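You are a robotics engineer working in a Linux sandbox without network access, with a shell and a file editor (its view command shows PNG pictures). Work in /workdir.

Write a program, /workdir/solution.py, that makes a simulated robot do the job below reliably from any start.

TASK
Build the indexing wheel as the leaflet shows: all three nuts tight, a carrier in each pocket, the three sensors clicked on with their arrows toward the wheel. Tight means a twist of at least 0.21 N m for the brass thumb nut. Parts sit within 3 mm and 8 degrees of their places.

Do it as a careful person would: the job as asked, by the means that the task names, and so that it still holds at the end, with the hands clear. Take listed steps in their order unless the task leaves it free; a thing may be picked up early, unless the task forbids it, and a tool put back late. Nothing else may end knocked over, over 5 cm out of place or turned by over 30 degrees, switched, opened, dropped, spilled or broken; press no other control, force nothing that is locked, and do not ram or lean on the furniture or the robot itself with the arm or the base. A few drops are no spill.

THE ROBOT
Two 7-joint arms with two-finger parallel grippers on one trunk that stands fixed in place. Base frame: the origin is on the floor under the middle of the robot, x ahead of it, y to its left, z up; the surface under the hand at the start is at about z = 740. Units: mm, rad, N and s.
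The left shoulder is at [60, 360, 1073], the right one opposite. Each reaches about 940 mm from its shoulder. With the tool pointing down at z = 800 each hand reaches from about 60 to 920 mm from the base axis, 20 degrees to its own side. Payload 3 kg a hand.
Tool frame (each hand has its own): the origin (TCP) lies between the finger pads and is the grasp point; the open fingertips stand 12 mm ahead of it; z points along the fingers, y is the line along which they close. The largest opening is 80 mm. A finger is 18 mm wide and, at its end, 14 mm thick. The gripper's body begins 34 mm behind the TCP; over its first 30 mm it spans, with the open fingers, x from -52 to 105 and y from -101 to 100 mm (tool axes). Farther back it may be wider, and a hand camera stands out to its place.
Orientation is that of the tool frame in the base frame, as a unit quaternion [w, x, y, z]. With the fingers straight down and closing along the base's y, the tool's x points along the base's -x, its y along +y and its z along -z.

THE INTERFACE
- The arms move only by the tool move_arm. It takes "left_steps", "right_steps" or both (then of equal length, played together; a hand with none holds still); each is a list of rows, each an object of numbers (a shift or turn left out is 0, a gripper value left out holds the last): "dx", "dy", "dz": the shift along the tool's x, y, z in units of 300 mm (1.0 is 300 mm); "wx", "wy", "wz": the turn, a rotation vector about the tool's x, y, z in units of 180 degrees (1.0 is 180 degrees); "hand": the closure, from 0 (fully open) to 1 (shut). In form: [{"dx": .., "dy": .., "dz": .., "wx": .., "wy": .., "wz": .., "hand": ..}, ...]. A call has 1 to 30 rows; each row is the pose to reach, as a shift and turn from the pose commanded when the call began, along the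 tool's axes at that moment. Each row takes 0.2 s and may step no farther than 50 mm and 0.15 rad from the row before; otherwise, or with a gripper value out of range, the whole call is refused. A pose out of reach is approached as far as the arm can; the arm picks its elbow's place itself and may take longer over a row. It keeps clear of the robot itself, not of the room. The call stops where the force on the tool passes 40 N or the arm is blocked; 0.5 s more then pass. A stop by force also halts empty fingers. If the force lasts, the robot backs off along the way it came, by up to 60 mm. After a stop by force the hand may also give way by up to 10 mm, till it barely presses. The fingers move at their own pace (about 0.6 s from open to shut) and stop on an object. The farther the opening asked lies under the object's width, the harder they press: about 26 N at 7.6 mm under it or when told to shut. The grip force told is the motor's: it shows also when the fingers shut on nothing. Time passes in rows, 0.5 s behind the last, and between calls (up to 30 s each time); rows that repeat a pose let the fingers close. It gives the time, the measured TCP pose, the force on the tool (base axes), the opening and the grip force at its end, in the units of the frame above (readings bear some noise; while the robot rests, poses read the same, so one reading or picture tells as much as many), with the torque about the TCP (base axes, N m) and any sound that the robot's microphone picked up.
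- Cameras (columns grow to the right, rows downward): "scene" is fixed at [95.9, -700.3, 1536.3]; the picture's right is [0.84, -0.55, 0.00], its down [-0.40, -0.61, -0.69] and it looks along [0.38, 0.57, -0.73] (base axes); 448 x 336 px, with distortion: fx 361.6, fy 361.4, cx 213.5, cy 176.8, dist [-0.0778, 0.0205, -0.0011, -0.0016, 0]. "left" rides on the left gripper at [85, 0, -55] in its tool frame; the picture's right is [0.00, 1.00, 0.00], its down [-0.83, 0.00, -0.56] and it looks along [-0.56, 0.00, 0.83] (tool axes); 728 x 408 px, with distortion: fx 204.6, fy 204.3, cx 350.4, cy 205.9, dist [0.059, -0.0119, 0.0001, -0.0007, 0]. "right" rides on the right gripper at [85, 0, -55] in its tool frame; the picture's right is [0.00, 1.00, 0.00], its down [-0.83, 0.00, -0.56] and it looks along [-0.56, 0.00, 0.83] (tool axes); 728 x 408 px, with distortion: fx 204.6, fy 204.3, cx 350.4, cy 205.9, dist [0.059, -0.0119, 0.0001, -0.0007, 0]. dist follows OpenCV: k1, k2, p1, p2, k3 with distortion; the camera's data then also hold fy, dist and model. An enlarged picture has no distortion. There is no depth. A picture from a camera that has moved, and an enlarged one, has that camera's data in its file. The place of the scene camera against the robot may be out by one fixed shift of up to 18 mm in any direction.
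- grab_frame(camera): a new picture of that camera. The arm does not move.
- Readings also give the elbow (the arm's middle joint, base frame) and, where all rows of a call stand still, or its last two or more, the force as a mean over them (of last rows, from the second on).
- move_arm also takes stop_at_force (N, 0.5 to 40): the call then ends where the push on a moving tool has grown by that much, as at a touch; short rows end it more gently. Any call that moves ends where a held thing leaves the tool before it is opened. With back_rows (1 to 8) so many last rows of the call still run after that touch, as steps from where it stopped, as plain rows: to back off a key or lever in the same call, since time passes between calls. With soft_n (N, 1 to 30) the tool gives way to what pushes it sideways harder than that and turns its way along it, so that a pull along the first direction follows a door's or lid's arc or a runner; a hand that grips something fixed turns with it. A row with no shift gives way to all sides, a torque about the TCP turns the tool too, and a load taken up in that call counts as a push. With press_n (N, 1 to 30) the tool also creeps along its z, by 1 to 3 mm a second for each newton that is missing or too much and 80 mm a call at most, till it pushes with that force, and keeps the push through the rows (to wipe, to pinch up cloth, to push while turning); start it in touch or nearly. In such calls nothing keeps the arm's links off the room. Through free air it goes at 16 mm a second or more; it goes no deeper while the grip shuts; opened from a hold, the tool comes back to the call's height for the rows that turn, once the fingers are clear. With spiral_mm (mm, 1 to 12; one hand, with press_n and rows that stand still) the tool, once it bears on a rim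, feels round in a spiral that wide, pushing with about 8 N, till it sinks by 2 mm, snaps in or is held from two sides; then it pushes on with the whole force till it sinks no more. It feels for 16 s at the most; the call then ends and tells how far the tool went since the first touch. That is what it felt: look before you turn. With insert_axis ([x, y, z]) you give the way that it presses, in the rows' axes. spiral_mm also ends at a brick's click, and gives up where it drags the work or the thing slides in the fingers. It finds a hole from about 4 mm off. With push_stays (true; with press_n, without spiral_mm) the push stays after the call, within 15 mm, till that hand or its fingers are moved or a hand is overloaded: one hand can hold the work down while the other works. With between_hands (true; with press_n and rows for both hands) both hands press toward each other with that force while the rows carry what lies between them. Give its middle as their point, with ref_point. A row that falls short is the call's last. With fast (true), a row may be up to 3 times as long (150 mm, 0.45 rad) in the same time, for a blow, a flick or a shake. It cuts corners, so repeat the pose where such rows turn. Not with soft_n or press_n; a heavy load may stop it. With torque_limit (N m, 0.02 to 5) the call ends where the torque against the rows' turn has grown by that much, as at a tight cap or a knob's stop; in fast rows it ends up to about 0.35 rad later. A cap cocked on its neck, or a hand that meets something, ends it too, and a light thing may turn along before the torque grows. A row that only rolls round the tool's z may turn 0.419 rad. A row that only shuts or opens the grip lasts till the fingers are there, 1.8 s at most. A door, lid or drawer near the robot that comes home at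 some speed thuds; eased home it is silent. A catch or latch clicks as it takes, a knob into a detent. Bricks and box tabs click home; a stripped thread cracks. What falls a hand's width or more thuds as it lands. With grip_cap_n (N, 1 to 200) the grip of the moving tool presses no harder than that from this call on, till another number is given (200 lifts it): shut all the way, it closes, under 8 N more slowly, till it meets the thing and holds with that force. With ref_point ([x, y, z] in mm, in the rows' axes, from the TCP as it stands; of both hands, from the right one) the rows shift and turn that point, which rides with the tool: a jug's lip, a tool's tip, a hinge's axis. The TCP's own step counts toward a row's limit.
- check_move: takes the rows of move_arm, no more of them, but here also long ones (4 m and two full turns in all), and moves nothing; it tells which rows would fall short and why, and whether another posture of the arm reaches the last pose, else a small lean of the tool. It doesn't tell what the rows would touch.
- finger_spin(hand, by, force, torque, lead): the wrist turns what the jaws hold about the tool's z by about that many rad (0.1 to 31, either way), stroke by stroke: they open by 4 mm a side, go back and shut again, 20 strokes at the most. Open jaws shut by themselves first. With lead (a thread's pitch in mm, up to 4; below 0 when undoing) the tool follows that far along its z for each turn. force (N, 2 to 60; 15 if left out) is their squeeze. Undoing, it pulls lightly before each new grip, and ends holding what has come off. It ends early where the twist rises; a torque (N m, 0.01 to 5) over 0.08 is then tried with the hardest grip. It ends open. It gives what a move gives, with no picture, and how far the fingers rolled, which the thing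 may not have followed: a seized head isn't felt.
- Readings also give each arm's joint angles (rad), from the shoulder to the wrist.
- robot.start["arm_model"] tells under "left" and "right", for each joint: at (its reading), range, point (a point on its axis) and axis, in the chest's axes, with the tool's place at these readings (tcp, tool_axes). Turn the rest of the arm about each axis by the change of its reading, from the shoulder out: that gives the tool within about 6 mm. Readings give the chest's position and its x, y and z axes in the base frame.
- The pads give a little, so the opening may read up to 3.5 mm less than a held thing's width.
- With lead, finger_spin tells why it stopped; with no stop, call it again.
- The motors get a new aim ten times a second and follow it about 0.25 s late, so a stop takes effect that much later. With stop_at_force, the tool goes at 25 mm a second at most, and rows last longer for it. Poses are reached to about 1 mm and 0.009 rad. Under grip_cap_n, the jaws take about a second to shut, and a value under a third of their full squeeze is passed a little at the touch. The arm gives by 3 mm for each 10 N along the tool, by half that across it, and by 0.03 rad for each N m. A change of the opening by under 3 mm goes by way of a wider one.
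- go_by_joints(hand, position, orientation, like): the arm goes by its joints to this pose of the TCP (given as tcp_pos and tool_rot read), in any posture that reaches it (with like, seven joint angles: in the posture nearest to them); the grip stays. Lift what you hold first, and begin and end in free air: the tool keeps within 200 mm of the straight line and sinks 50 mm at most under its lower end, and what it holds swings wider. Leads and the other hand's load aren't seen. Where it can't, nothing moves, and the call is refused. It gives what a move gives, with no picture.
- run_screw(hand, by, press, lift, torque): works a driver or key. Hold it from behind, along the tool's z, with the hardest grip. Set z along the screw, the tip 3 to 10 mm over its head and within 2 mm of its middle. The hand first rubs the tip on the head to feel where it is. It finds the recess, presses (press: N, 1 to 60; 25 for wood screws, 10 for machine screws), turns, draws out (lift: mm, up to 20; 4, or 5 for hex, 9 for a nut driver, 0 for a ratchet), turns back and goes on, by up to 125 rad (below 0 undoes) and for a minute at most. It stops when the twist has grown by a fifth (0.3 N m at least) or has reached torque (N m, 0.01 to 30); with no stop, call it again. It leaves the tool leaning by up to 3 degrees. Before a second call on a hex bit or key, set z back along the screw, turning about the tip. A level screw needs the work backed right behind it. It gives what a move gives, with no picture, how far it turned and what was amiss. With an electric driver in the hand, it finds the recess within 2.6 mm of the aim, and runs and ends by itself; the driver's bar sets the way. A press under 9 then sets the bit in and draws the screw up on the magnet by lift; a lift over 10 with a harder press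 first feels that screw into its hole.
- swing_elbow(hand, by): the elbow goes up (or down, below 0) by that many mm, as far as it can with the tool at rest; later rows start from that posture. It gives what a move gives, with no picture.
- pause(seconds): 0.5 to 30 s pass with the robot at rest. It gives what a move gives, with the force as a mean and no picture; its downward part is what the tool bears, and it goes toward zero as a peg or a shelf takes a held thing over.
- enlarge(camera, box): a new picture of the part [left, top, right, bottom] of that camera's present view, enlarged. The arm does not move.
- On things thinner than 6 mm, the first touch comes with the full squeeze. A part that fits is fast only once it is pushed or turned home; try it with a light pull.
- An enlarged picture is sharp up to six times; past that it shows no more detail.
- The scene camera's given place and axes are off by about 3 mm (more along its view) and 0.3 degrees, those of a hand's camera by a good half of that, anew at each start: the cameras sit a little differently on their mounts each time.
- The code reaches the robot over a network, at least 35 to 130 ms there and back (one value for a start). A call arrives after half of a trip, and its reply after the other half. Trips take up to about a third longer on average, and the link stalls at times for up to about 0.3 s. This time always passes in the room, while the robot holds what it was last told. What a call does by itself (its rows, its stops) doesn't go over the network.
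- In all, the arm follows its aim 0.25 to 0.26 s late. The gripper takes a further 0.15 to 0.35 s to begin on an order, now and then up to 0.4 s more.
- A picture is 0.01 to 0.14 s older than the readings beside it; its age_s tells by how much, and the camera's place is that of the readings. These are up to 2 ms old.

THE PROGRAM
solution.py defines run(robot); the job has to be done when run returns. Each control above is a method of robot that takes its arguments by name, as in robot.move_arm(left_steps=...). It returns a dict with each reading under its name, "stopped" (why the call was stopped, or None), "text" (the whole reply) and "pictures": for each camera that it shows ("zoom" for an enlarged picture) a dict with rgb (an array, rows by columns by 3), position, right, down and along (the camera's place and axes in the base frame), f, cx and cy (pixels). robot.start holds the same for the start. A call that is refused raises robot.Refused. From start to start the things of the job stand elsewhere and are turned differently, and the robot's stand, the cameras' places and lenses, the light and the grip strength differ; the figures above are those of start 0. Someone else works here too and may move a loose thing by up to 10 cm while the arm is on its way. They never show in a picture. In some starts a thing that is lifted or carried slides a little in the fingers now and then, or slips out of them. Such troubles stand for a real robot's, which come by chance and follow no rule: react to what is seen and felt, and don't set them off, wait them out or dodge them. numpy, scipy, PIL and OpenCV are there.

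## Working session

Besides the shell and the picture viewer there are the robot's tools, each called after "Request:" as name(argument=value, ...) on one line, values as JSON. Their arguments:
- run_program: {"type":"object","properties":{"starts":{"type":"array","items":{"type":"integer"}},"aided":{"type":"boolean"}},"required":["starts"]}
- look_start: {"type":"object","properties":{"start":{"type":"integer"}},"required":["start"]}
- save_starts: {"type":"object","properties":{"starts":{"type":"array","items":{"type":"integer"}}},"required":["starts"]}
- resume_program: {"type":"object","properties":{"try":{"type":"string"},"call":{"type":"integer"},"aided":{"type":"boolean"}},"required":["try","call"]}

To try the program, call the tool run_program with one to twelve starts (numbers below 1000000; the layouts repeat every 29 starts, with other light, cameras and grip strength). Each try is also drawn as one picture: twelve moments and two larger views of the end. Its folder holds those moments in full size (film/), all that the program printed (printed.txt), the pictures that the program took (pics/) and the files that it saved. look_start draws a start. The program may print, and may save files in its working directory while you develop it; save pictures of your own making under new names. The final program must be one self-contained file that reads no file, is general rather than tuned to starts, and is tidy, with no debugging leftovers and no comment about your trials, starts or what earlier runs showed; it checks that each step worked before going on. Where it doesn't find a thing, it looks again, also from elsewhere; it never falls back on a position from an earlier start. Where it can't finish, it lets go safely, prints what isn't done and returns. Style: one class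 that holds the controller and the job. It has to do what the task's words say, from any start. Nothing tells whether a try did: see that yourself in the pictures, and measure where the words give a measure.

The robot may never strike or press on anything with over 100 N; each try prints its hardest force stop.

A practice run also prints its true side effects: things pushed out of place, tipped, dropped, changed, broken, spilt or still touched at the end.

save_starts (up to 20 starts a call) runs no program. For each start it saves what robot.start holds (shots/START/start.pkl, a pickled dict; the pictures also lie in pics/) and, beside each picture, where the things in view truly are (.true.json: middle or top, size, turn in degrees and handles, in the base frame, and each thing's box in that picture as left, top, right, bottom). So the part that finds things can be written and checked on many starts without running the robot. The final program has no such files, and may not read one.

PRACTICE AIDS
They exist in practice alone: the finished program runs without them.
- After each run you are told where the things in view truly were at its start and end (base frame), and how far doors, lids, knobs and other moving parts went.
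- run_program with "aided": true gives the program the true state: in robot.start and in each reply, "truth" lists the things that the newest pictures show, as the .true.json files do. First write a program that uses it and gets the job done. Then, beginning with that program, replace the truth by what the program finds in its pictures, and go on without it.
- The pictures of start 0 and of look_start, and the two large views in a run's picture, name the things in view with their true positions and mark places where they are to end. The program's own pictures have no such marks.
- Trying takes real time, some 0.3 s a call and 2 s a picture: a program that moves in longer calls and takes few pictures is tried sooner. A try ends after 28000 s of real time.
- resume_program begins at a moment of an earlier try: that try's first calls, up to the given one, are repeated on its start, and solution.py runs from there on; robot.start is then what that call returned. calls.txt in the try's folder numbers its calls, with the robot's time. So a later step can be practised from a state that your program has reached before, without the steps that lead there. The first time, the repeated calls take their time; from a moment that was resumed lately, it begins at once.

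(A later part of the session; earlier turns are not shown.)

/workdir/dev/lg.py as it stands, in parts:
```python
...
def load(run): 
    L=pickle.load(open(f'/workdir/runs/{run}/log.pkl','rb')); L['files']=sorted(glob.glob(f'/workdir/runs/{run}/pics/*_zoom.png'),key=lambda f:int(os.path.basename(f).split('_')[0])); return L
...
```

```bash
cd /workdir && sed -n 380,750p src/e_builder.py
```

```text
        for views in self.outlooks():
            self.take_stock(views, kind)
            for part in self.at_hand(kind):
                if HEADSTAND in KINDS[kind]["falls"] and all(distance(part, old) > 8 for old in known):
                    score, seen = self.examine(kind, part[:3, 3])
                    if score > 0.4:
                        part[:] = seen
                    known.append(part)
            if self.missing(kind):
                self.find_stray(views, kind)
            if not self.missing(kind):
                return

    # ---------------------------------------------------------------------------- planning

    def parts(self):
        return self.loose + [(kind, self.plate @ place) for kind, place in self.fitted]

    def obstacles(self, without):
        """Points on everything but the part whose pose is `without`."""
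        return np.vstack([surroundings(self.leaflet, self.sides), apply(self.plate, PLATE_SURFACE)]
                         + [apply(place, SURFACES[kind]) for kind, place in self.parts()
                            if place is not without])

    def plan(self, part, grips, goals):
        """The easiest (effort, hand, grip, width, goal) that takes the part to one of the goals."""
        obstacles = self.obstacles(part)
        at_part, at_goal = (obstacles[np.linalg.norm(obstacles[:, :2] - place[:2, 3], axis=1) < 320]
                            for place in (part, goals[0]))
        picks = []
        for hand, (grip, width) in itertools.product(SIDE, grips):
            tool = part @ grip
            setbacks = sum(2 + 3 * (hand == other) + 5 * (angle_between(tool, earlier) < 0.4)
                           for other, earlier in self.tried if distance(tool, earlier) < 15)
            picks.append((effort(hand, tool, width + 12, at_part) + 0.4 * (hand != self.hand)
                          + setbacks + np.linalg.norm(grip[:2, 3]) / 10, hand, grip, width))
        best = (np.inf, None, None, None, None)
        for picking, hand, grip, width in sorted(picks, key=lambda pick: pick[0]):
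            if picking + 1.5 >= best[0]:
                break
            for goal in goals:
                turn = abs(wrist_roll(hand, goal @ grip) - wrist_roll(hand, part @ grip))
                total = picking + effort(hand, goal @ grip, width + 6, at_goal) + 0.1 * turn
                if total < best[0]:
                    best = (total, hand, grip, width, goal)
        return best

    def free_spots(self, kind, near):
        """Spots with room for a part: first those on the same side of the plate, by their room."""
        x, y = self.plate[:2, 3]
        lanes = np.arange(170, 380, 20) * (1 if near[1, 3] > y else -1)
        spots = lattice(np.arange(435, x + 90, 20), y + np.r_[lanes, -lanes], [TABLE_Z])
        room, _ = KDTree(self.obstacles(near)[:, :2]).query(spots[:, :2])
        order = np.lexsort((-room, (spots[:, 1] - y) * lanes[0] < 0))
        return spots[order][room[order] >= min(room.max(), abs(SURFACES[kind][:, :2]).max() + 16)]

    def handiest(self, places, onward):
        """Those of the places from which the move `onward(place)`, as (grips, goals), is easiest."""
        costs = [self.plan(place, *onward(place))[0] for place in places]
        return [place for place, cost in zip(places, costs) if cost < min(costs) + 3]

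    def plan_drag(self, kind, part, grips):
        """The (grasp, poses) by which to slide the part to where one of the grips fits well."""
        others, shifts = KDTree(self.obstacles(part)[:, :2]), range(-200, 201, 25)
        least, best = np.inf, None
        for move in sorted(lattice(shifts, shifts, range(-75, 76, 25)), key=np.linalg.norm)[1:]:
            way = [nudged(part, (x, y, 0), (0, 0, turn / 100)) for x, y, turn in np.linspace(0, move, 9)]
            gaps = (others.query(apply(place, SURFACES[kind])[:, :2])[0].min() for place in way)
            cost, needed = np.linalg.norm(move) / 8, min(8, next(gaps) - 0.5)
            if cost + 4 < least and all(gap > needed for gap in gaps):
                cost += self.plan(way[-1], grips, way[-1:])[0]
                if cost < least:
                    pressing, *grasp, _ = self.plan(part, touches(kind), way[-1:])
                    if pressing < np.inf:
                        least, best = cost, (grasp, way[1:])
                        SCORES.append((cost, pressing, move))  #dev
        if best is None:
            raise RuntimeError(f"no hand can get at the {kind}")
        return best

    # ---------------------------------------------------------------------------- handling

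    def reach(self, kind, part, hand, grip, width):
        """Puts the open fingers around the part, after a look; gives the pose that it saw."""
        self.use(hand)
        self.tried.append((hand, part @ grip))
        self.trail = [part[:2, 3]]
        self.travel(raised(part @ grip, 55), width + 12)
        found, share = refine([self.look_at_part(kind, part, 14)], kind, part, 3)
        self.note("pick", kind, hand, part[:2, 3], found[:2, 3] - part[:2, 3], share, keep=(kind, part))  #dev
        if share < (0.55 if stands(part) else 0.42) or distance(found, part) > 8:
            self.forget(part)
            raise RuntimeError(f"the {kind} is no longer where it was")
        if not (self.feel(raised(found @ grip, 5), 4, 6) and self.feel(found @ grip, 1, 6)):
            raise RuntimeError(f"something keeps the fingers from the {kind}")
        return found

    def pick(self, kind, part, hand, grip, width):
        """Grips the part, and notes how the camera sees it sit while it hasn't yet been moved."""
        found = self.reach(kind, part, hand, grip, width)
        tool = self.tool()
        held = self.grip(0)
        self.note("grip", float(held), width, tool[:3, 3] - (found @ grip)[:3, 3])  #dev
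        if not width - 7 < held < width + 2.5:
            self.grip(width + 12)
            raise RuntimeError(f"the fingers missed the {kind}")
        self.forget(part)
        hold = np.linalg.inv(tool) @ found
        hold[1, 3] -= (hold @ grip)[1, 3]    # the fingers centre the part
        self.held, self.hold, self.squint = kind, hold, np.zeros(3)
        if stands(found) and self.measure_hold() and angle_between(hold, self.hold) < 0.1:
            self.squint = np.clip(((self.hold - hold) @ grip)[:3, 3], -1.2, 1.2)
        self.hold = nudged(self.hold, -self.squint)

    def measure_hold(self):
        """Looks how the part sits in the fingers; tells whether that could be seen."""
        place = self.tool() @ self.hold
        view = self.look_at_part(self.held, place, 10)
        if self.hidden(view, apply(place, KINDS[self.held]["face"])).any():
            return False
        hold, share = match_hold(view, self.held, nudged(self.hold, self.squint))
        self.note("hold", hold[:3, 3] - self.squint - self.hold[:3, 3], Rotation.from_matrix(hold[:3, :3] @ self.hold[:3, :3].T).as_rotvec() * 1000, share, keep=(self.held, self.hold))  #dev
        if share > 0.5:
            self.hold = nudged(hold, -self.squint)
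        return share > 0.5

    def release(self, opening):
        self.held = None
        self.grip(opening)

    def set_down(self, goal):
        """Puts the held part on the table."""
        target = goal @ np.linalg.inv(self.hold)
        self.travel(raised(target, 40))
        self.trail = [goal[:2, 3]]
        if self.feel(raised(target, 6), 3, 4):
            self.feel(raised(target, -2), 1, 4)
        self.release(self.read("width") + 12)

    def put_aside(self):
        """Puts the held part on the table, turned so that it is easiest for the arm."""
        obstacles, grip = self.obstacles(None), np.linalg.inv(self.hold)
        rest = min(rests(self.held), key=lambda rest: (rest @ grip)[2, 2])
        goals = [turn @ rest for spot in self.free_spots(self.held, pose(SHOULDER[self.hand]))[:10]
                 for turn in turned(spot)]
        self.set_down(min(goals, key=lambda goal: effort(
            self.hand, raised(goal @ grip, 5), self.read("width") + 12, obstacles)))

    def shift(self, kind, part, options):
        """Moves the part by the first possible one of the (grips, goals); tells whether it did."""
        for grips, goals in options:
            cost, *grasp, goal = self.plan(part, grips, goals) if goals else (np.inf, None)
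            if cost < np.inf:
                self.note("SHIFT", kind, cost, grasp[0], "lean", (part @ grasp[1])[2, 0], (goal @ grasp[1])[2, 0], goal[:3, 3], goal[2, 2])  #dev
                self.pick(kind, part, *grasp)
                self.set_down(goal)
                return True
        return False

    def drag(self, kind, part, grips):
        """Draws a part that none of the grips fits along the table, under the shut fingertips."""
        self.forget(part)
        self.trail = [part[:2, 3]]
        grasp, way = self.plan_drag(kind, part, grips)
        self.note("DRAG", kind, *SCORES[-1], grasp[0], "lean", (part @ grasp[1])[2, 0], grasp[1][:2, 3])  #dev
        self.reach(kind, part, *grasp)
        self.grip(0)
        self.feel(raised(self.aim, -6), 0.8, 3)
        corners = [place @ np.linalg.inv(part) @ self.aim for place in way]
        self.trail = [way[-1][:2, 3]]
        self.play([self.aim] * 3 + route(self.hand, self.aim, corners, 8), press_n=8)

    def relay(self, kind, part, goals):
        """Moves a part that can't be taken straight to one of the goals to where it can."""
        grips = top_grips(kind, np.arange(-3, 4) * 0.15, 50)
        options = ((grips, self.handiest(turned(spot), lambda _: (top_grips(kind), goals)))
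                   for spot in self.free_spots(kind, part)[::8])
        if self.plan(part, grips, [part])[0] == np.inf or not self.shift(kind, part, options):
            self.drag(kind, part, grips)

    def right(self, kind, part):
        """Tips a fallen part a quarter turn upward, or lays it where that can be done."""
        def tipping(spot, fallen=part):
            return (fallen_grips(kind, fallen, TIPPING_LEANS),
                    [turn @ rest for rest in tipped(kind, fallen) for turn in turned(spot)])

        def laying(spot):
            places = [turn @ rested(kind, part) for turn in turned(spot)]
            return (fallen_grips(kind, part, (0, -0.3, 0.3)),
                    self.handiest(places, lambda place: tipping(spot, place)))

        spots = self.free_spots(kind, part)
        if not self.shift(kind, part, itertools.chain(map(tipping, spots), map(laying, spots[::3]))):
            raise RuntimeError(f"no hand can get at the fallen {kind}")

    def lower(self, goal, clear, searching):
        """Feels the held part down to the goal from `clear` mm over it; tells whether it went on."""
        leeway = {"nut": 10.5, "sensor": 1.2, "scanner": 1.2}.get(self.held, 4)
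        target = goal @ np.linalg.inv(self.hold)
        if not self.feel(raised(target, clear + 2), 2, 4):
            return False
        self.note("above", self.tool()[:3, 3] - raised(target, clear + 2)[:3, 3])  #dev
        if self.feel(raised(target, max(clear - 8, 0)), 1.5, 6):
            self.feel(raised(target, -0.8), 3.5, 7)
        short = self.tool()[2, 3] - target[2, 3]
        self.note("lower", self.tool()[:3, 3] - target[:3, 3], self.read("contact_force"), self.reading["stopped"])  #dev
        if short > leeway and searching:
            self.play([self.aim] * 2, press_n=8, spiral_mm=3)
            self.note("SPIRAL", self.tool()[:3, 3] - target[:3, 3], self.read("contact_force"), remarks(self.reading))  #dev
            self.move(raised(placed(self.aim, *target[:2, 3]), 1))
        self.measure_hold()
        miss = np.linalg.inv(goal) @ self.tool() @ self.hold
        self.note("miss", miss[:3, 3], miss[:2, 2] * 1000)  #dev
        return (apply(miss, KINDS[self.held]["edges"][:, 0] * (1, 1, 0))[:, 2].max() < leeway + 2
                and (self.held != "carrier" or np.linalg.norm(miss[:2, 3]) < 1.6))

    def clicked(self):
        """Presses the held sensor home, and tells whether it then stands a light pull."""
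        home = self.aim
        self.feel(raised(home, -8), 1, 12)
        self.note("press", self.tool()[:3, 3] - home[:3, 3], self.read("contact_force"), self.reading["stopped"])  #dev
        home = self.tool()
        self.feel(raised(home, 5), 0.6, 3)
        self.note("pull", self.tool()[:3, 3] - home[:3, 3], self.read("contact_force"), self.reading["stopped"])  #dev
        if self.tool()[2, 3] > home[2, 3] + 2:
            return False
        self.feel(raised(home, -5), 1, 8)
        return True

    def insert(self, place, entry, slide):
        """Brings the held part over something `entry` mm high, to `slide` mm over its place."""
        place = raised(place, slide)
        clear = entry - place[2, 3]
        for attempt in range(4):
            self.check_plate(self.plate @ place @ np.linalg.inv(self.hold))
            self.travel(raised(self.plate @ place @ np.linalg.inv(self.hold), clear + 14))
            if not self.measure_hold() or self.hold[2, 2] > -np.cos(0.2):
                raise RuntimeError(f"the {self.held} sits askew in the fingers")
            if self.lower(self.plate @ place, clear, searching=not slide or attempt > 1):
                if self.held not in ("sensor", "scanner") or self.clicked():
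                    return
            self.note("AGAIN")  #dev
            self.feel(raised(self.aim, 25), 4, 12)
        raise RuntimeError(f"the {self.held} would not go on")

    def snug(self):
        """Turns the held nut on in small steps, and gives the greatest steady twist."""
        twists, greatest = [0, 0], 0
        while len(twists) < 14 and greatest < FIRM:
            self.roll(0.05)
            twists.append(self.read("wrist_torque")[2])
            greatest = max(greatest, np.median(twists[-3:]))
        self.note("snug", greatest, np.array(twists[2:]))  #dev
        return greatest

    def tighten(self, seat):
        """Screws the nut down by half turns; `seat` is where the TCP ends on the tight nut."""
        side, flat = SIDE[self.hand], np.pi / 6
        rise, yaw = self.aim[2, 3] - seat[2], heading(self.aim)
        yaw += flat * round(wrap(azimuth(self.hand, self.aim) + np.pi * (2 - side) / 4 - yaw) / flat)
        twists = []
        for stroke in range(30):
            self.release(40)
            start = tool_pose(seat + (0, 0, max(0.5, rise - stroke * PITCH / 2)), yaw)
            self.roll(side * (wrist_roll(self.hand, self.aim) - wrist_roll(self.hand, start)))
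            self.move(start)
            if self.grip(0) < 24:
                self.grip(40)
                raise RuntimeError("the nut came off its thread")
            if not self.roll(np.pi, torque_limit=0.2):
                twists.append(self.snug())
                if twists[-1] > FIRM or sum(twist > TIGHT for twist in twists) > 1:
                    self.note("tight", stroke, rise, self.tool()[:3, 3] - seat)  #dev
                    return
        raise LookupError("the nut turns without getting tight")

    def inspect(self, kind, place):
        """Looks, from more than one side if need be, whether the part sits in its place."""
        above = self.aim
        for turn in np.copysign((0, 0.7, 1.4), SIDE[self.hand] * wrist_roll(self.hand, above)):
            if turn:
                self.check_plate(above)
                self.travel(above @ pose(yaw=turn))
            goal = self.plate @ place
            found, share = refine([self.look_at_part(kind, goal, 12)], kind, goal, 2)
            self.note("inspect", found[:2, 3] - goal[:2, 3], turn_between(goal, found)[2], share, keep=(kind, goal))  #dev
            if share > 0.5 and distance(found, goal) < 3:
                return
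        raise RuntimeError(f"the {kind} is not in its place")

    # ----------------------------------------------------------------------------- the job

    def fit(self, kind, place, entry, slide):
        """One attempt at a step of the leaflet; tells whether the step is now done."""
        parts = self.at_hand(kind)
        parts = [part for part in parts if part[2, 3] > TABLE_Z + 1][:1] or parts    # strays first
        if not stands(parts[0]):
            self.right(kind, parts[0])
            return False
        goals = [self.plate @ place @ pose((0, 0, slide), yaw)
                 for yaw in np.radians(range(0, 360, KINDS[kind]["period"] or 15))]
        plan, part = min(((self.plan(part, top_grips(kind), goals), part) for part in parts),
                         key=lambda option: option[0][0])
        if plan[0] > 30:
            self.relay(kind, part, goals)
            return False
        _, hand, grip, width, goal = plan
        self.note("plan", kind, hand, plan[0], heading(part @ grip), heading(goal @ grip))  #dev
        place = raised(np.linalg.inv(self.plate) @ goal, -slide)
        self.pick(kind, part, hand, grip, width)
        self.insert(place, entry, slide)
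        self.trail = [goal[:2, 3]]
        if kind == "nut":
            self.tighten((self.plate @ place @ grip)[:3, 3])
        self.release(width + 6)
        self.withdraw()
        self.inspect(kind, place)
        self.fitted.append((kind, place))
        return True

    def clear_hand(self):
        if self.held:
            self.put_aside()
        self.withdraw()

    def complete(self, kind, *step):
        """Does a step of the leaflet, sorting out after each attempt that didn't finish it."""
        self.trail, self.tried = [], []
        trouble = f"the {kind} can't be taken to its place"
        for attempt in range(14):
            try:
                if attempt:
                    self.clear_hand()
                    self.search(kind)
                    if not self.at_hand(kind):
                        raise LookupError(f"no {kind} is to be seen")
                if self.at_hand(kind) and self.fit(kind, *step):
                    return
            except (RuntimeError, self.robot.Refused) as error:
                trouble = str(error)
                self.note("TROUBLE", trouble, self.tool()[:3, 3])  #dev
        raise LookupError(trouble)

    def build(self):
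        troubles = (LookupError, RuntimeError, self.robot.Refused)
        try:
            if self.leaflet is None:  #dev
                self.survey()  #dev
            #final self.survey()
            for step in STEPS:
                if step is not STEPS[len(self.fitted)]: continue  #dev
                self.snapshot()  #dev
                self.complete(*step)
        except troubles as error:
            self.note("GAVEUP", traceback.format_exc()[-400:].replace("\n", "|"))  #dev
            print(f"Stopped: {error}. Not done:", ", ".join(s[0] for s in STEPS[len(self.fitted):]))
        for _ in range(3):
            try:
                self.clear_hand()
                return self.park()
            except troubles as error:
                print(f"The {self.hand} hand is not yet clear: {error}")


def run(robot):
    Builder(robot).build()
```

```bash
cd /workdir && ls runs | tail -15; cat dev/n.sh; dev/n.sh 028_start0 '#[45678] ' 260 | head -80
```

```text
026_start54
026_start57
027_start29
028_start0
028_start11
028_start13
028_start18
028_start2
028_start22
028_start24
028_start27
028_start3
028_start7
028_start8
028_start9
#!/bin/bash
# n.sh run pattern
grep -E "$2" runs/$1/notes.txt | sed -E 's/stopped in row ([0-9]+) \((left|right) hand\):/@\1/g; s/the force on the tool changed by as much as was asked; the commanded pose now lies on the row.s line, as far along as the tool got/TOUCH/g; s/; the commanded pose is now the measured one//g; s/ t[0-9]+ / /; s/\[.stopped.*$//; s/ +/ /g' | cut -c1-${3:-190}
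c189 v46 #4 plan rail left 8.51 -1.51 3.14
c193 v46 #4 settle 0.54 [0.38 0.21 0.33] [0.54 0.21 0.17] 271.50
c198 v47 #4 pick rail left [412.87 259.42] [-0.13 0.18] 0.94
c201 v47 #4 grip 22.50 22 [ 0.27 -0.1 0.5 ]
c203 v48 #4 hold [-0.05 -0.44 -1.16] [-3.35 0.38 2.37] 0.98
c208 v49 #4 replate [0.23 1.02] 5.04 0.84 1.37
c212 v50 #4 hold [-0.06 -0.01 0.06] [ 0.46 -1.29 0.06] 0.95
c213 v50 #4 above [-0.37 0.12 0.14]
c215 v50 #4 lower [ 0.43 -0.88 -0.56] [-1.1 -1. -0.8] None
c217 v51 #4 hold [0.01 0.01 0. ] [-1.02 0.16 -0. ] 0.96
c217 v51 #4 miss [-0.91 -0.43 -0.47] [ 2.45 -0.11]
c222 v52 #4 inspect [-0. -0.05] -0.00 0.89
c222 v52 #5 plan rail right 12.50 0.84 -3.14
c228 v53 #5 pick rail right [ 424.37 -162.19] [ 0.41 -0.04] 0.94
c231 v53 #5 grip 22.20 22 [-0.68 -0.57 1.1 ]
c233 v54 #5 hold [-0.37 0.34 0.01] [-0.34 0.12 10.79] 0.93
c234 v54 #5 REMARK @7 the held thing left the tool @7 the held thing left the tool
c234 v54 #5 TROUBLE the rail slipped out of the fingers [ 428.6 -140.2 890.7]
c248 v57 #5 stock 15 [('carrier', [339.0, -414.0]), ('carrier', [510.0, -437.0]), ('wheel', [521.0, 226.0]), ('wheel', [526.0, 417.0]), ('carrier', [663.0, -369.0]), ('collar', [398.0, 365.0]), ('ring', [290.0, -59.0]), ('nut', [318.0, 208.0]), ('nut', [252.0,
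c248 v57 #5 plan rail right 12.07 1.04 -3.14
c252 v58 #5 pick rail right [ 409.86 -140.97] [0.91 0.04] 0.95
c255 v58 #5 grip 22.50 22 [ 0.23 -0.47 -0.2 ]
c257 v59 #5 hold [0.13 0.29 0.13] [0.98 0.05 8.19] 0.94
c261 v60 #5 replate [ 0.52 -0.29] -1.13 0.76 0.68
c263 v60 #5 settle 0.51 [0.1 0.17 0.54] [0.47 0.14 0.18] -288.60
c266 v61 #5 hold [-0.28 0.02 0.36] [-1.84 -5.56 -3.52] 0.87
c267 v61 #5 above [ 0.1 0.12 -0.27]
c269 v61 #5 lower [-0.4 -0.08 -1.37] [-1.2 0.1 -0.7] None
c271 v62 #5 hold [ 0.16 -0.04 -0.11] [1.37 3.86 1.38] 0.87
c271 v62 #5 miss [ 0.03 -0.31 -1.26] [ 2.23 -5.87]
c276 v63 #5 inspect [-0.06 -0.37] -0.00 0.87
c276 v63 #6 plan nut left 4.17 -0.56 -0.78
c284 v64 #6 pick nut left [318.31 208.43] [-0.32 0.41] 0.97
c287 v64 #6 grip 29.50 29 [ 0.01 -0.64 0.3 ]
c289 v65 #6 hold [-0.18 0.08 -0.41] [-4.11 0.25 0.77] 0.98
c294 v66 #6 replate [ 0.05 -0.2 ] -0.62 0.72 0.24
c298 v67 #6 hold [0. 0.03 0.06] [-1.5 0.51 2.7 ] 0.97
c299 v67 #6 above [ 1.1 -0.06 0.64]
c301 v67 #6 lower [-0.4 -0.26 7.64] [0.3 0.2 0. ] @3 TOUCH
c303 v68 #6 hold [-0.08 0.01 0.25] [ 4.21 2.2 -3.47] 0.98
c303 v68 #6 miss [-0.27 -0.28 7.39] [-0.14 -0.38]
c372 v68 #6 snug 0.34 [0.27 0.34 0.33 0.45]
c379 v68 #6 snug 0.40 [0.49 0.4 ]
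c379 v68 #6 tight 13 8.00 [ 0.04 -0.41 0.8 ]
c384 v69 #6 inspect [-0.26 -0.38] 0.07 1.00
c384 v69 #7 plan nut left 4.41 -1.81 -1.31
c388 v70 #7 pick nut left [ 302.84 -223.97] [ 0.34 -0.46] 0.82
c391 v70 #7 grip 28.00 29 [ 0.42 -0.37 0. ]
c393 v71 #7 hold [-0.05 -0.01 -0.21] [ 4.65 3.18 -8.57] 0.85
c397 v72 #7 replate [-0.4 -0.37] 2.11 0.85 0.71
c401 v73 #7 hold [ 0.14 0.17 -0.18] [ -8.06 -4.17 -11.04] 0.89
c402 v73 #7 above [-0.58 -0.08 0.48]
c404 v73 #7 lower [-0.38 0.22 7.98] [ 0. -0.6 -0.1] @2 TOUCH
c406 v74 #7 hold [-0.15 -0.04 0.34] [ 5.48 -3.14 -56.32] 0.96
c406 v74 #7 miss [-0.24 0.28 7.65] [ 2.32 -0.49]
c475 v74 #7 snug 0.42 [-0.03 -0.08 0.42 0.52]
c475 v74 #7 tight 12 7.80 [0.59 0.25 1.4 ]
c480 v75 #7 inspect [0.02 0.44] -0.01 0.82
c480 v75 #8 plan ring right 8.99 0.26 1.57
c486 v76 #8 pick ring right [290.49 -59.16] [0.66 0.05] 1.00
c489 v76 #8 grip 32.40 33.80 [-0.55 -0.49 0.7 ]
c491 v77 #8 hold [ 0.36 -0.19 -1.12] [-3.24 0.95 -0. ] 1.00
c492 v77 #8 TROUBLE the ring slipped out of the fingers [450.9 5.5 888.1]
c506 v80 #8 stock 11 [('carrier', [339.0, -414.0]), ('carrier', [510.0, -437.0]), ('wheel', [526.0, 417.0]), ('carrier', [663.0, -369.0]), ('collar', [398.0, 365.0]), ('nut', [252.0, 205.0]), ('sensor', [680.0, -178.0]), ('scanner', [254.0, -378.0]), ('sensor'
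c523 v84 #8 EXAMINE ring [449.85 -28.47 785.7 ] 4 [450.04 -28.04 785.7 ] [((0.71), (0.0), [0, 0, 1], [0.0, 0.0]), ((0.71), (0.0), [0, 0, 1], [0.0, 0.0]), ((0.71), (0.0), [0, 0, 1], [0.0, 0.0]), ((0.7), (0.0), [0, 0, 1], [0.0, 0.0]), ((0.2), (0.0), [-1, 0, 0], 
c523 v84 #8 DRAG ring 19.16 12.60 [ 0. -125. 0.] left lean -0.00 [0. 0.]
c530 v85 #8 pick ring left [450.04 -28.04] [ 0.15 -0.48] 0.97
c541 v86 #8 stock 11 [('carrier', [339.0, -414.0]), ('carrier', [510.0, -437.0]), ('wheel', [526.0, 417.0]), ('carrier', [663.0, -369.0]), ('collar', [398.0, 365.0]), ('nut', [252.0, 205.0]), ('sensor', [680.0, -178.0]), ('scanner', [254.0, -378.0]), ('sensor'
c544 v86 #8 settle 0.58 [0.2 0.53 0.61] [0.48 0.46 0.31] 240.90
c557 v89 #8 settle 0.64 [ 1.1 0.3 -0.2] [0.76 0.29 0.14] 236.00
c560 v90 #8 EXAMINE ring [451.12 -31.81 785.7 ] 4 [451.52 -31.99 785.7 ] [((0.54), (0.0), [0, 0, 1], [0.0, 0.0]), ((0.53), (0.0), [0, 0, 1], [0.0, 0.0]), ((0.53), (0.0), [0, 0, 1], [0.0, 0.0]), ((0.53), (0.0), [0, 0, 1], [0.0, 0.0]), ((0.19), (0.0), [-1, 0, 0]
c560 v90 #8 TROUBLE no hand can get at the ring [405.9 -70.9 885.9]
c566 v91 #8 stock 11 [('carrier', [339.0, -414.0]), ('carrier', [510.0, -437.0]), ('wheel', [526.0, 417.0]), ('carrier', [663.0, -369.0]), ('collar', [398.0, 365.0]), ('nut', [252.0, 205.0]), ('sensor', [680.0, -178.0]), ('scanner', [254.0, -378.0]), ('sensor'
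c569 v91 #8 settle 0.58 [0.17 0.54 0.65] [0.47 0.46 0.32] 240.50
c582 v94 #8 settle 0.64 [ 1.11 0.3 -0.21] [0.77 0.29 0.13] 234.70
c585 v95 #8 EXAMINE ring [451.26 -31.72 785.7 ] 4 [451.04 -32.27 785.7 ] [((0.56), (0.0), [0, 0, 1], [0.0, 0.0]), ((0.55), (0.0), [0, 0, 1], [0.0, 0.0]), ((0.54), (0.0), [0, 0, 1], [0.0, 0.0]), ((0.54), (0.0), [0, 0, 1], [0.0, 0.0]), ((0.2), (0.0), [-1, 0, 0],
c585 v95 #8 TROUBLE no hand can get at the ring [405.6 -70.9 885.5]
c591 v96 #8 stock 11 [('carrier', [339.0, -414.0]), ('carrier', [510.0, -437.0]), ('wheel', [526.0, 417.0]), ('carrier', [663.0, -369.0]), ('collar', [398.0, 365.0]), ('nut', [252.0, 205.0]), ('sensor', [680.0, -178.0]), ('scanner', [254.0, -378.0]), ('sensor'
c594 v96 #8 settle 0.58 [0.17 0.54 0.64] [0.47 0.46 0.32] 241.10
c607 v99 #8 settle 0.64 [ 1.11 0.3 -0.21] [0.75 0.29 0.14] 237.50
```

```bash
cd /workdir && cat dev/x10.py; cat dev/build.py; cat dev/cl.py; cat dev/lg.py
```

```text
def EXPERIMENT(b):
    b.survey(); rng=np.random.default_rng(int(b.plate[0,3]*1000)); armed=[None]
    call=b.call; pick=b.pick
    def mypick(kind,part,*a):
        pick(kind,part,*a)
        if len(b.tried)==1 and rng.random()<{'scanner':.7,'carrier':.4,'spacer':.25,'nut':.25,'rail':.25,'wheel':.25}.get(kind,.35): armed[0]=int(rng.integers(1,7))
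    def mycall(control,**a):
        rows=a.get(b.hand+'_steps')
        if armed[0] is not None and b.held and rows and len(rows)>3:
            k=min(armed[0],len(rows)-3); armed[0]=None; rows[k]['hand']=float(1-(b.read('width')+5)/80); del rows[k+7:]
            call(control,**a); b.aim=b.tool(); b.note('DROP',b.held,k,b.trail[0]); b.reading['stopped']='the held thing left the tool'; return b.reading
        return call(control,**a)
    b.call=mycall; b.pick=mypick
    for step in STEPS:
        LOG['snaps'][len(b.fitted)]=(len(LOG['calls']),copy.deepcopy({k:v for k,v in vars(b).items() if k not in('robot','call','pick')}))
        try: b.complete(*step)
        except LookupError as e:
            b.note('GAVEUP',e); print('gave up',len(b.fitted),e); b.clear_hand(); return
"""build.py [final] [stop=N] [resume=RUN:STEP] [exp=file]"""
import sys,glob,pickle,base64,re
opt=dict((a.split('=')+[1])[:2] for a in sys.argv[1:])
src=''.join(open(f).read() for f in sorted(glob.glob('/workdir/src/*.py')))
if 'final' in opt:
    src=''.join(l for l in src.splitlines(True) if not l.rstrip().endswith('#dev'))
    src=re.sub(r'#final ?','',src)
else:
    res=None
    if 'resume' in opt:
        r,k=opt['resume'].split(':'); c,st=pickle.load(open(f'/workdir/runs/{r}/log.pkl','rb'))['snaps'][int(k)]
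        res=base64.b64encode(pickle.dumps(st)).decode(); print('resume at call',c)
    src+=f"\nSTOP_AT={opt.get('stop')}\nRESUME={res!r}\n"+open('/workdir/dev/tail.py').read()
    if 'exp' in opt: src+=open(opt['exp']).read()
open(opt.get('out','/workdir/solution.py'),'w').write(src)
compile(src,'s','exec'); print(len(src.splitlines()),'lines')
import pickle,numpy as np,sys
np.set_printoptions(precision=2,suppress=True,linewidth=200)
L=pickle.load(open(f'/workdir/runs/{sys.argv[1]}/log.pkl','rb'))
for i in range(int(sys.argv[2]),int(sys.argv[3])+1):
    c,ar,re,t=L['calls'][i-1]
    if c not in('move_arm','go_by_joints'): continue
    h='left' if 'left_steps' in ar or ar.get('hand')=='left' else 'right'
    print(i,c[:4],list(ar.items())[:2] if c=='move_arm' else h,re['t'],re.get(h+'_tcp_pos'),re.get(h+'_contact_force'),re.get(h+'_width'),np.array(re[h+'_joint angles']),(re.get('stopped') or '')[11:70])
import sys,pickle,glob,os; sys.path.insert(0,'/workdir')
exec(''.join(open(f).read() for f in sorted(glob.glob('/workdir/src/*.py'))))
np.set_printoptions(precision=2,suppress=True,linewidth=200)
def load(run): 
    L=pickle.load(open(f'/workdir/runs/{run}/log.pkl','rb')); L['files']=sorted(glob.glob(f'/workdir/runs/{run}/pics/*_zoom.png'),key=lambda f:int(os.path.basename(f).split('_')[0])); return L
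def cast(L,h):
    if ('cast',h) not in L:
        n=[int(x.split()[1][1:]) for x in L['notes'] if ' cal '+h in x][0]; face=apply(L['snaps'][0][1]['plate'],PLATE_FACE)
        g=np.median(np.vstack([sample(v['log'],project(v,face[in_sight(v,face)])) for v in [view(L,j,False) for j in range(n-5,n+1)]]),axis=0); L['cast',h]=g-g.mean()
    return L['cast',h]
def view(L,i,wb=True):
    v=dict(L['views'][i]); rgb=cv2.imread(L['files'][i])[:,:,::-1] if 'jpg' not in v else cv2.imdecode(v['jpg'],1)
    v['rgb']=rgb; v['log']=cv2.GaussianBlur(np.log(rgb+np.float32(25)),(0,0),.7)-(v['cast'] if 'cast' in v else cast(L,v['hand']) if wb else np.float32(0)); return v
def draw(v,edges=None,label=''):
    im=v['rgb'][:,:,::-1].copy()
    if edges is not None:
        for p,s in zip(project(v,edges[:,0]),in_sight(v,edges[:,0])): cv2.circle(im,tuple(np.rint(p*8).astype(int).tolist()),10,(0,255,0) if s else (0,0,255),-1,cv2.LINE_AA,3)
    cv2.putText(im,label,(3,24),0,.9,(0,255,255),2); return im
def tile(ims,cols,sc,out='/workdir/v/a.png'):
    ims=[cv2.resize(i,(int(728*sc),int(409*sc)),interpolation=cv2.INTER_AREA) for i in ims]
    ims+=[ims[0]*0]*(-len(ims)%cols)
    cv2.imwrite(out,np.vstack([np.hstack(ims[i:i+cols]) for i in range(0,len(ims),cols)]))
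if __name__=='__main__':
    ims=[]
    for a in sys.argv[3:]:
        if 'start' in a: L=load(a); r=a
        else: ims.append(draw(view(L,int(a)),label=r[9:]+':'+a))
    tile(ims,int(sys.argv[1]),float(sys.argv[2]))
```

```bash
cd /workdir && grep -c DROP runs/028_*/notes.txt; python3 dev/cl.py 028_start0 489 495 | cut -c1-100,900-3000 | cut -c1-400; python3 - <<'E'
import pickle
L=pickle.load(open('/workdir/runs/028_start0/log.pkl','rb'))
for i in (234,492):
    c,ar,re,t=L['calls'][i-1]; k=[k for k in ar if 'steps' in k][0]
    print(i,len(ar[k]),[r.get('hand') for r in ar[k]],re.get('stopped'),re.get('right_width'),re.get('heard'))
E
cat runs/028_start0/printed.txt | tail -5
```

```text
runs/028_start0/notes.txt:0
runs/028_start11/notes.txt:4
runs/028_start13/notes.txt:5
runs/028_start18/notes.txt:5
runs/028_start2/notes.txt:4
runs/028_start22/notes.txt:6
runs/028_start24/notes.txt:5
runs/028_start27/notes.txt:10
runs/028_start3/notes.txt:3
runs/028_start7/notes.txt:6
runs/028_start8/notes.txt:1
runs/028_start9/notes.txt:5
489 move [('right_steps', 1)] 670.9 [290.6, -59.4, 754.4] [-0.4, 0.0, -0.2] 32.4 [ 0.69  0.37  0.11 
492 move [('right_steps', 14)] 675.3 [450.9, 5.5, 888.1] [-1.2, 0.3, -0.4] 2.4 [ 0.27  0.28  0.47  2
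493 move [('right_steps', 1), ('stop_at_force', 15)] 676.3 [450.8, 5.4, 890.3] [0.4, -0.4, 0.0] 0.1 
494 move [('right_steps', 1)] 677.1 [450.5, 5.2, 890.5] [-0.5, -0.1, 0.0] 0.1 [ 0.27  0.27  0.47  2.
495 move [('right_steps', 13)] 680.2 [370.0, -28.0, 1029.3] [0.3, 0.9, 0.0] 79.8 [ 0.31 -0.12  0.42 
gave up 8 no hand can get at the ring
fitted 8 sim 1384 real 3115 ['#5REMARK', '#5TROUBLE', '#8TROUBLE', '#8EXAMINE', '#8DRAG', '#8EXAMINE', '#8TROUBLE', '#8EXAMINE', '#8TROUBLE', '#8EXAMINE', '#8TROUBLE', '#8EXAMINE', '#8TROUBLE', '#8EXAMINE', '#8TROUBLE', '#8EXAMINE', '#8TROUBLE', '#8EXAMINE', '#8TROUBLE', '#8EXAMINE']Traceback (most recent call last):
  File "<stdin>", line 5, in <module>
TypeError: object of type 'int' has no len()
```

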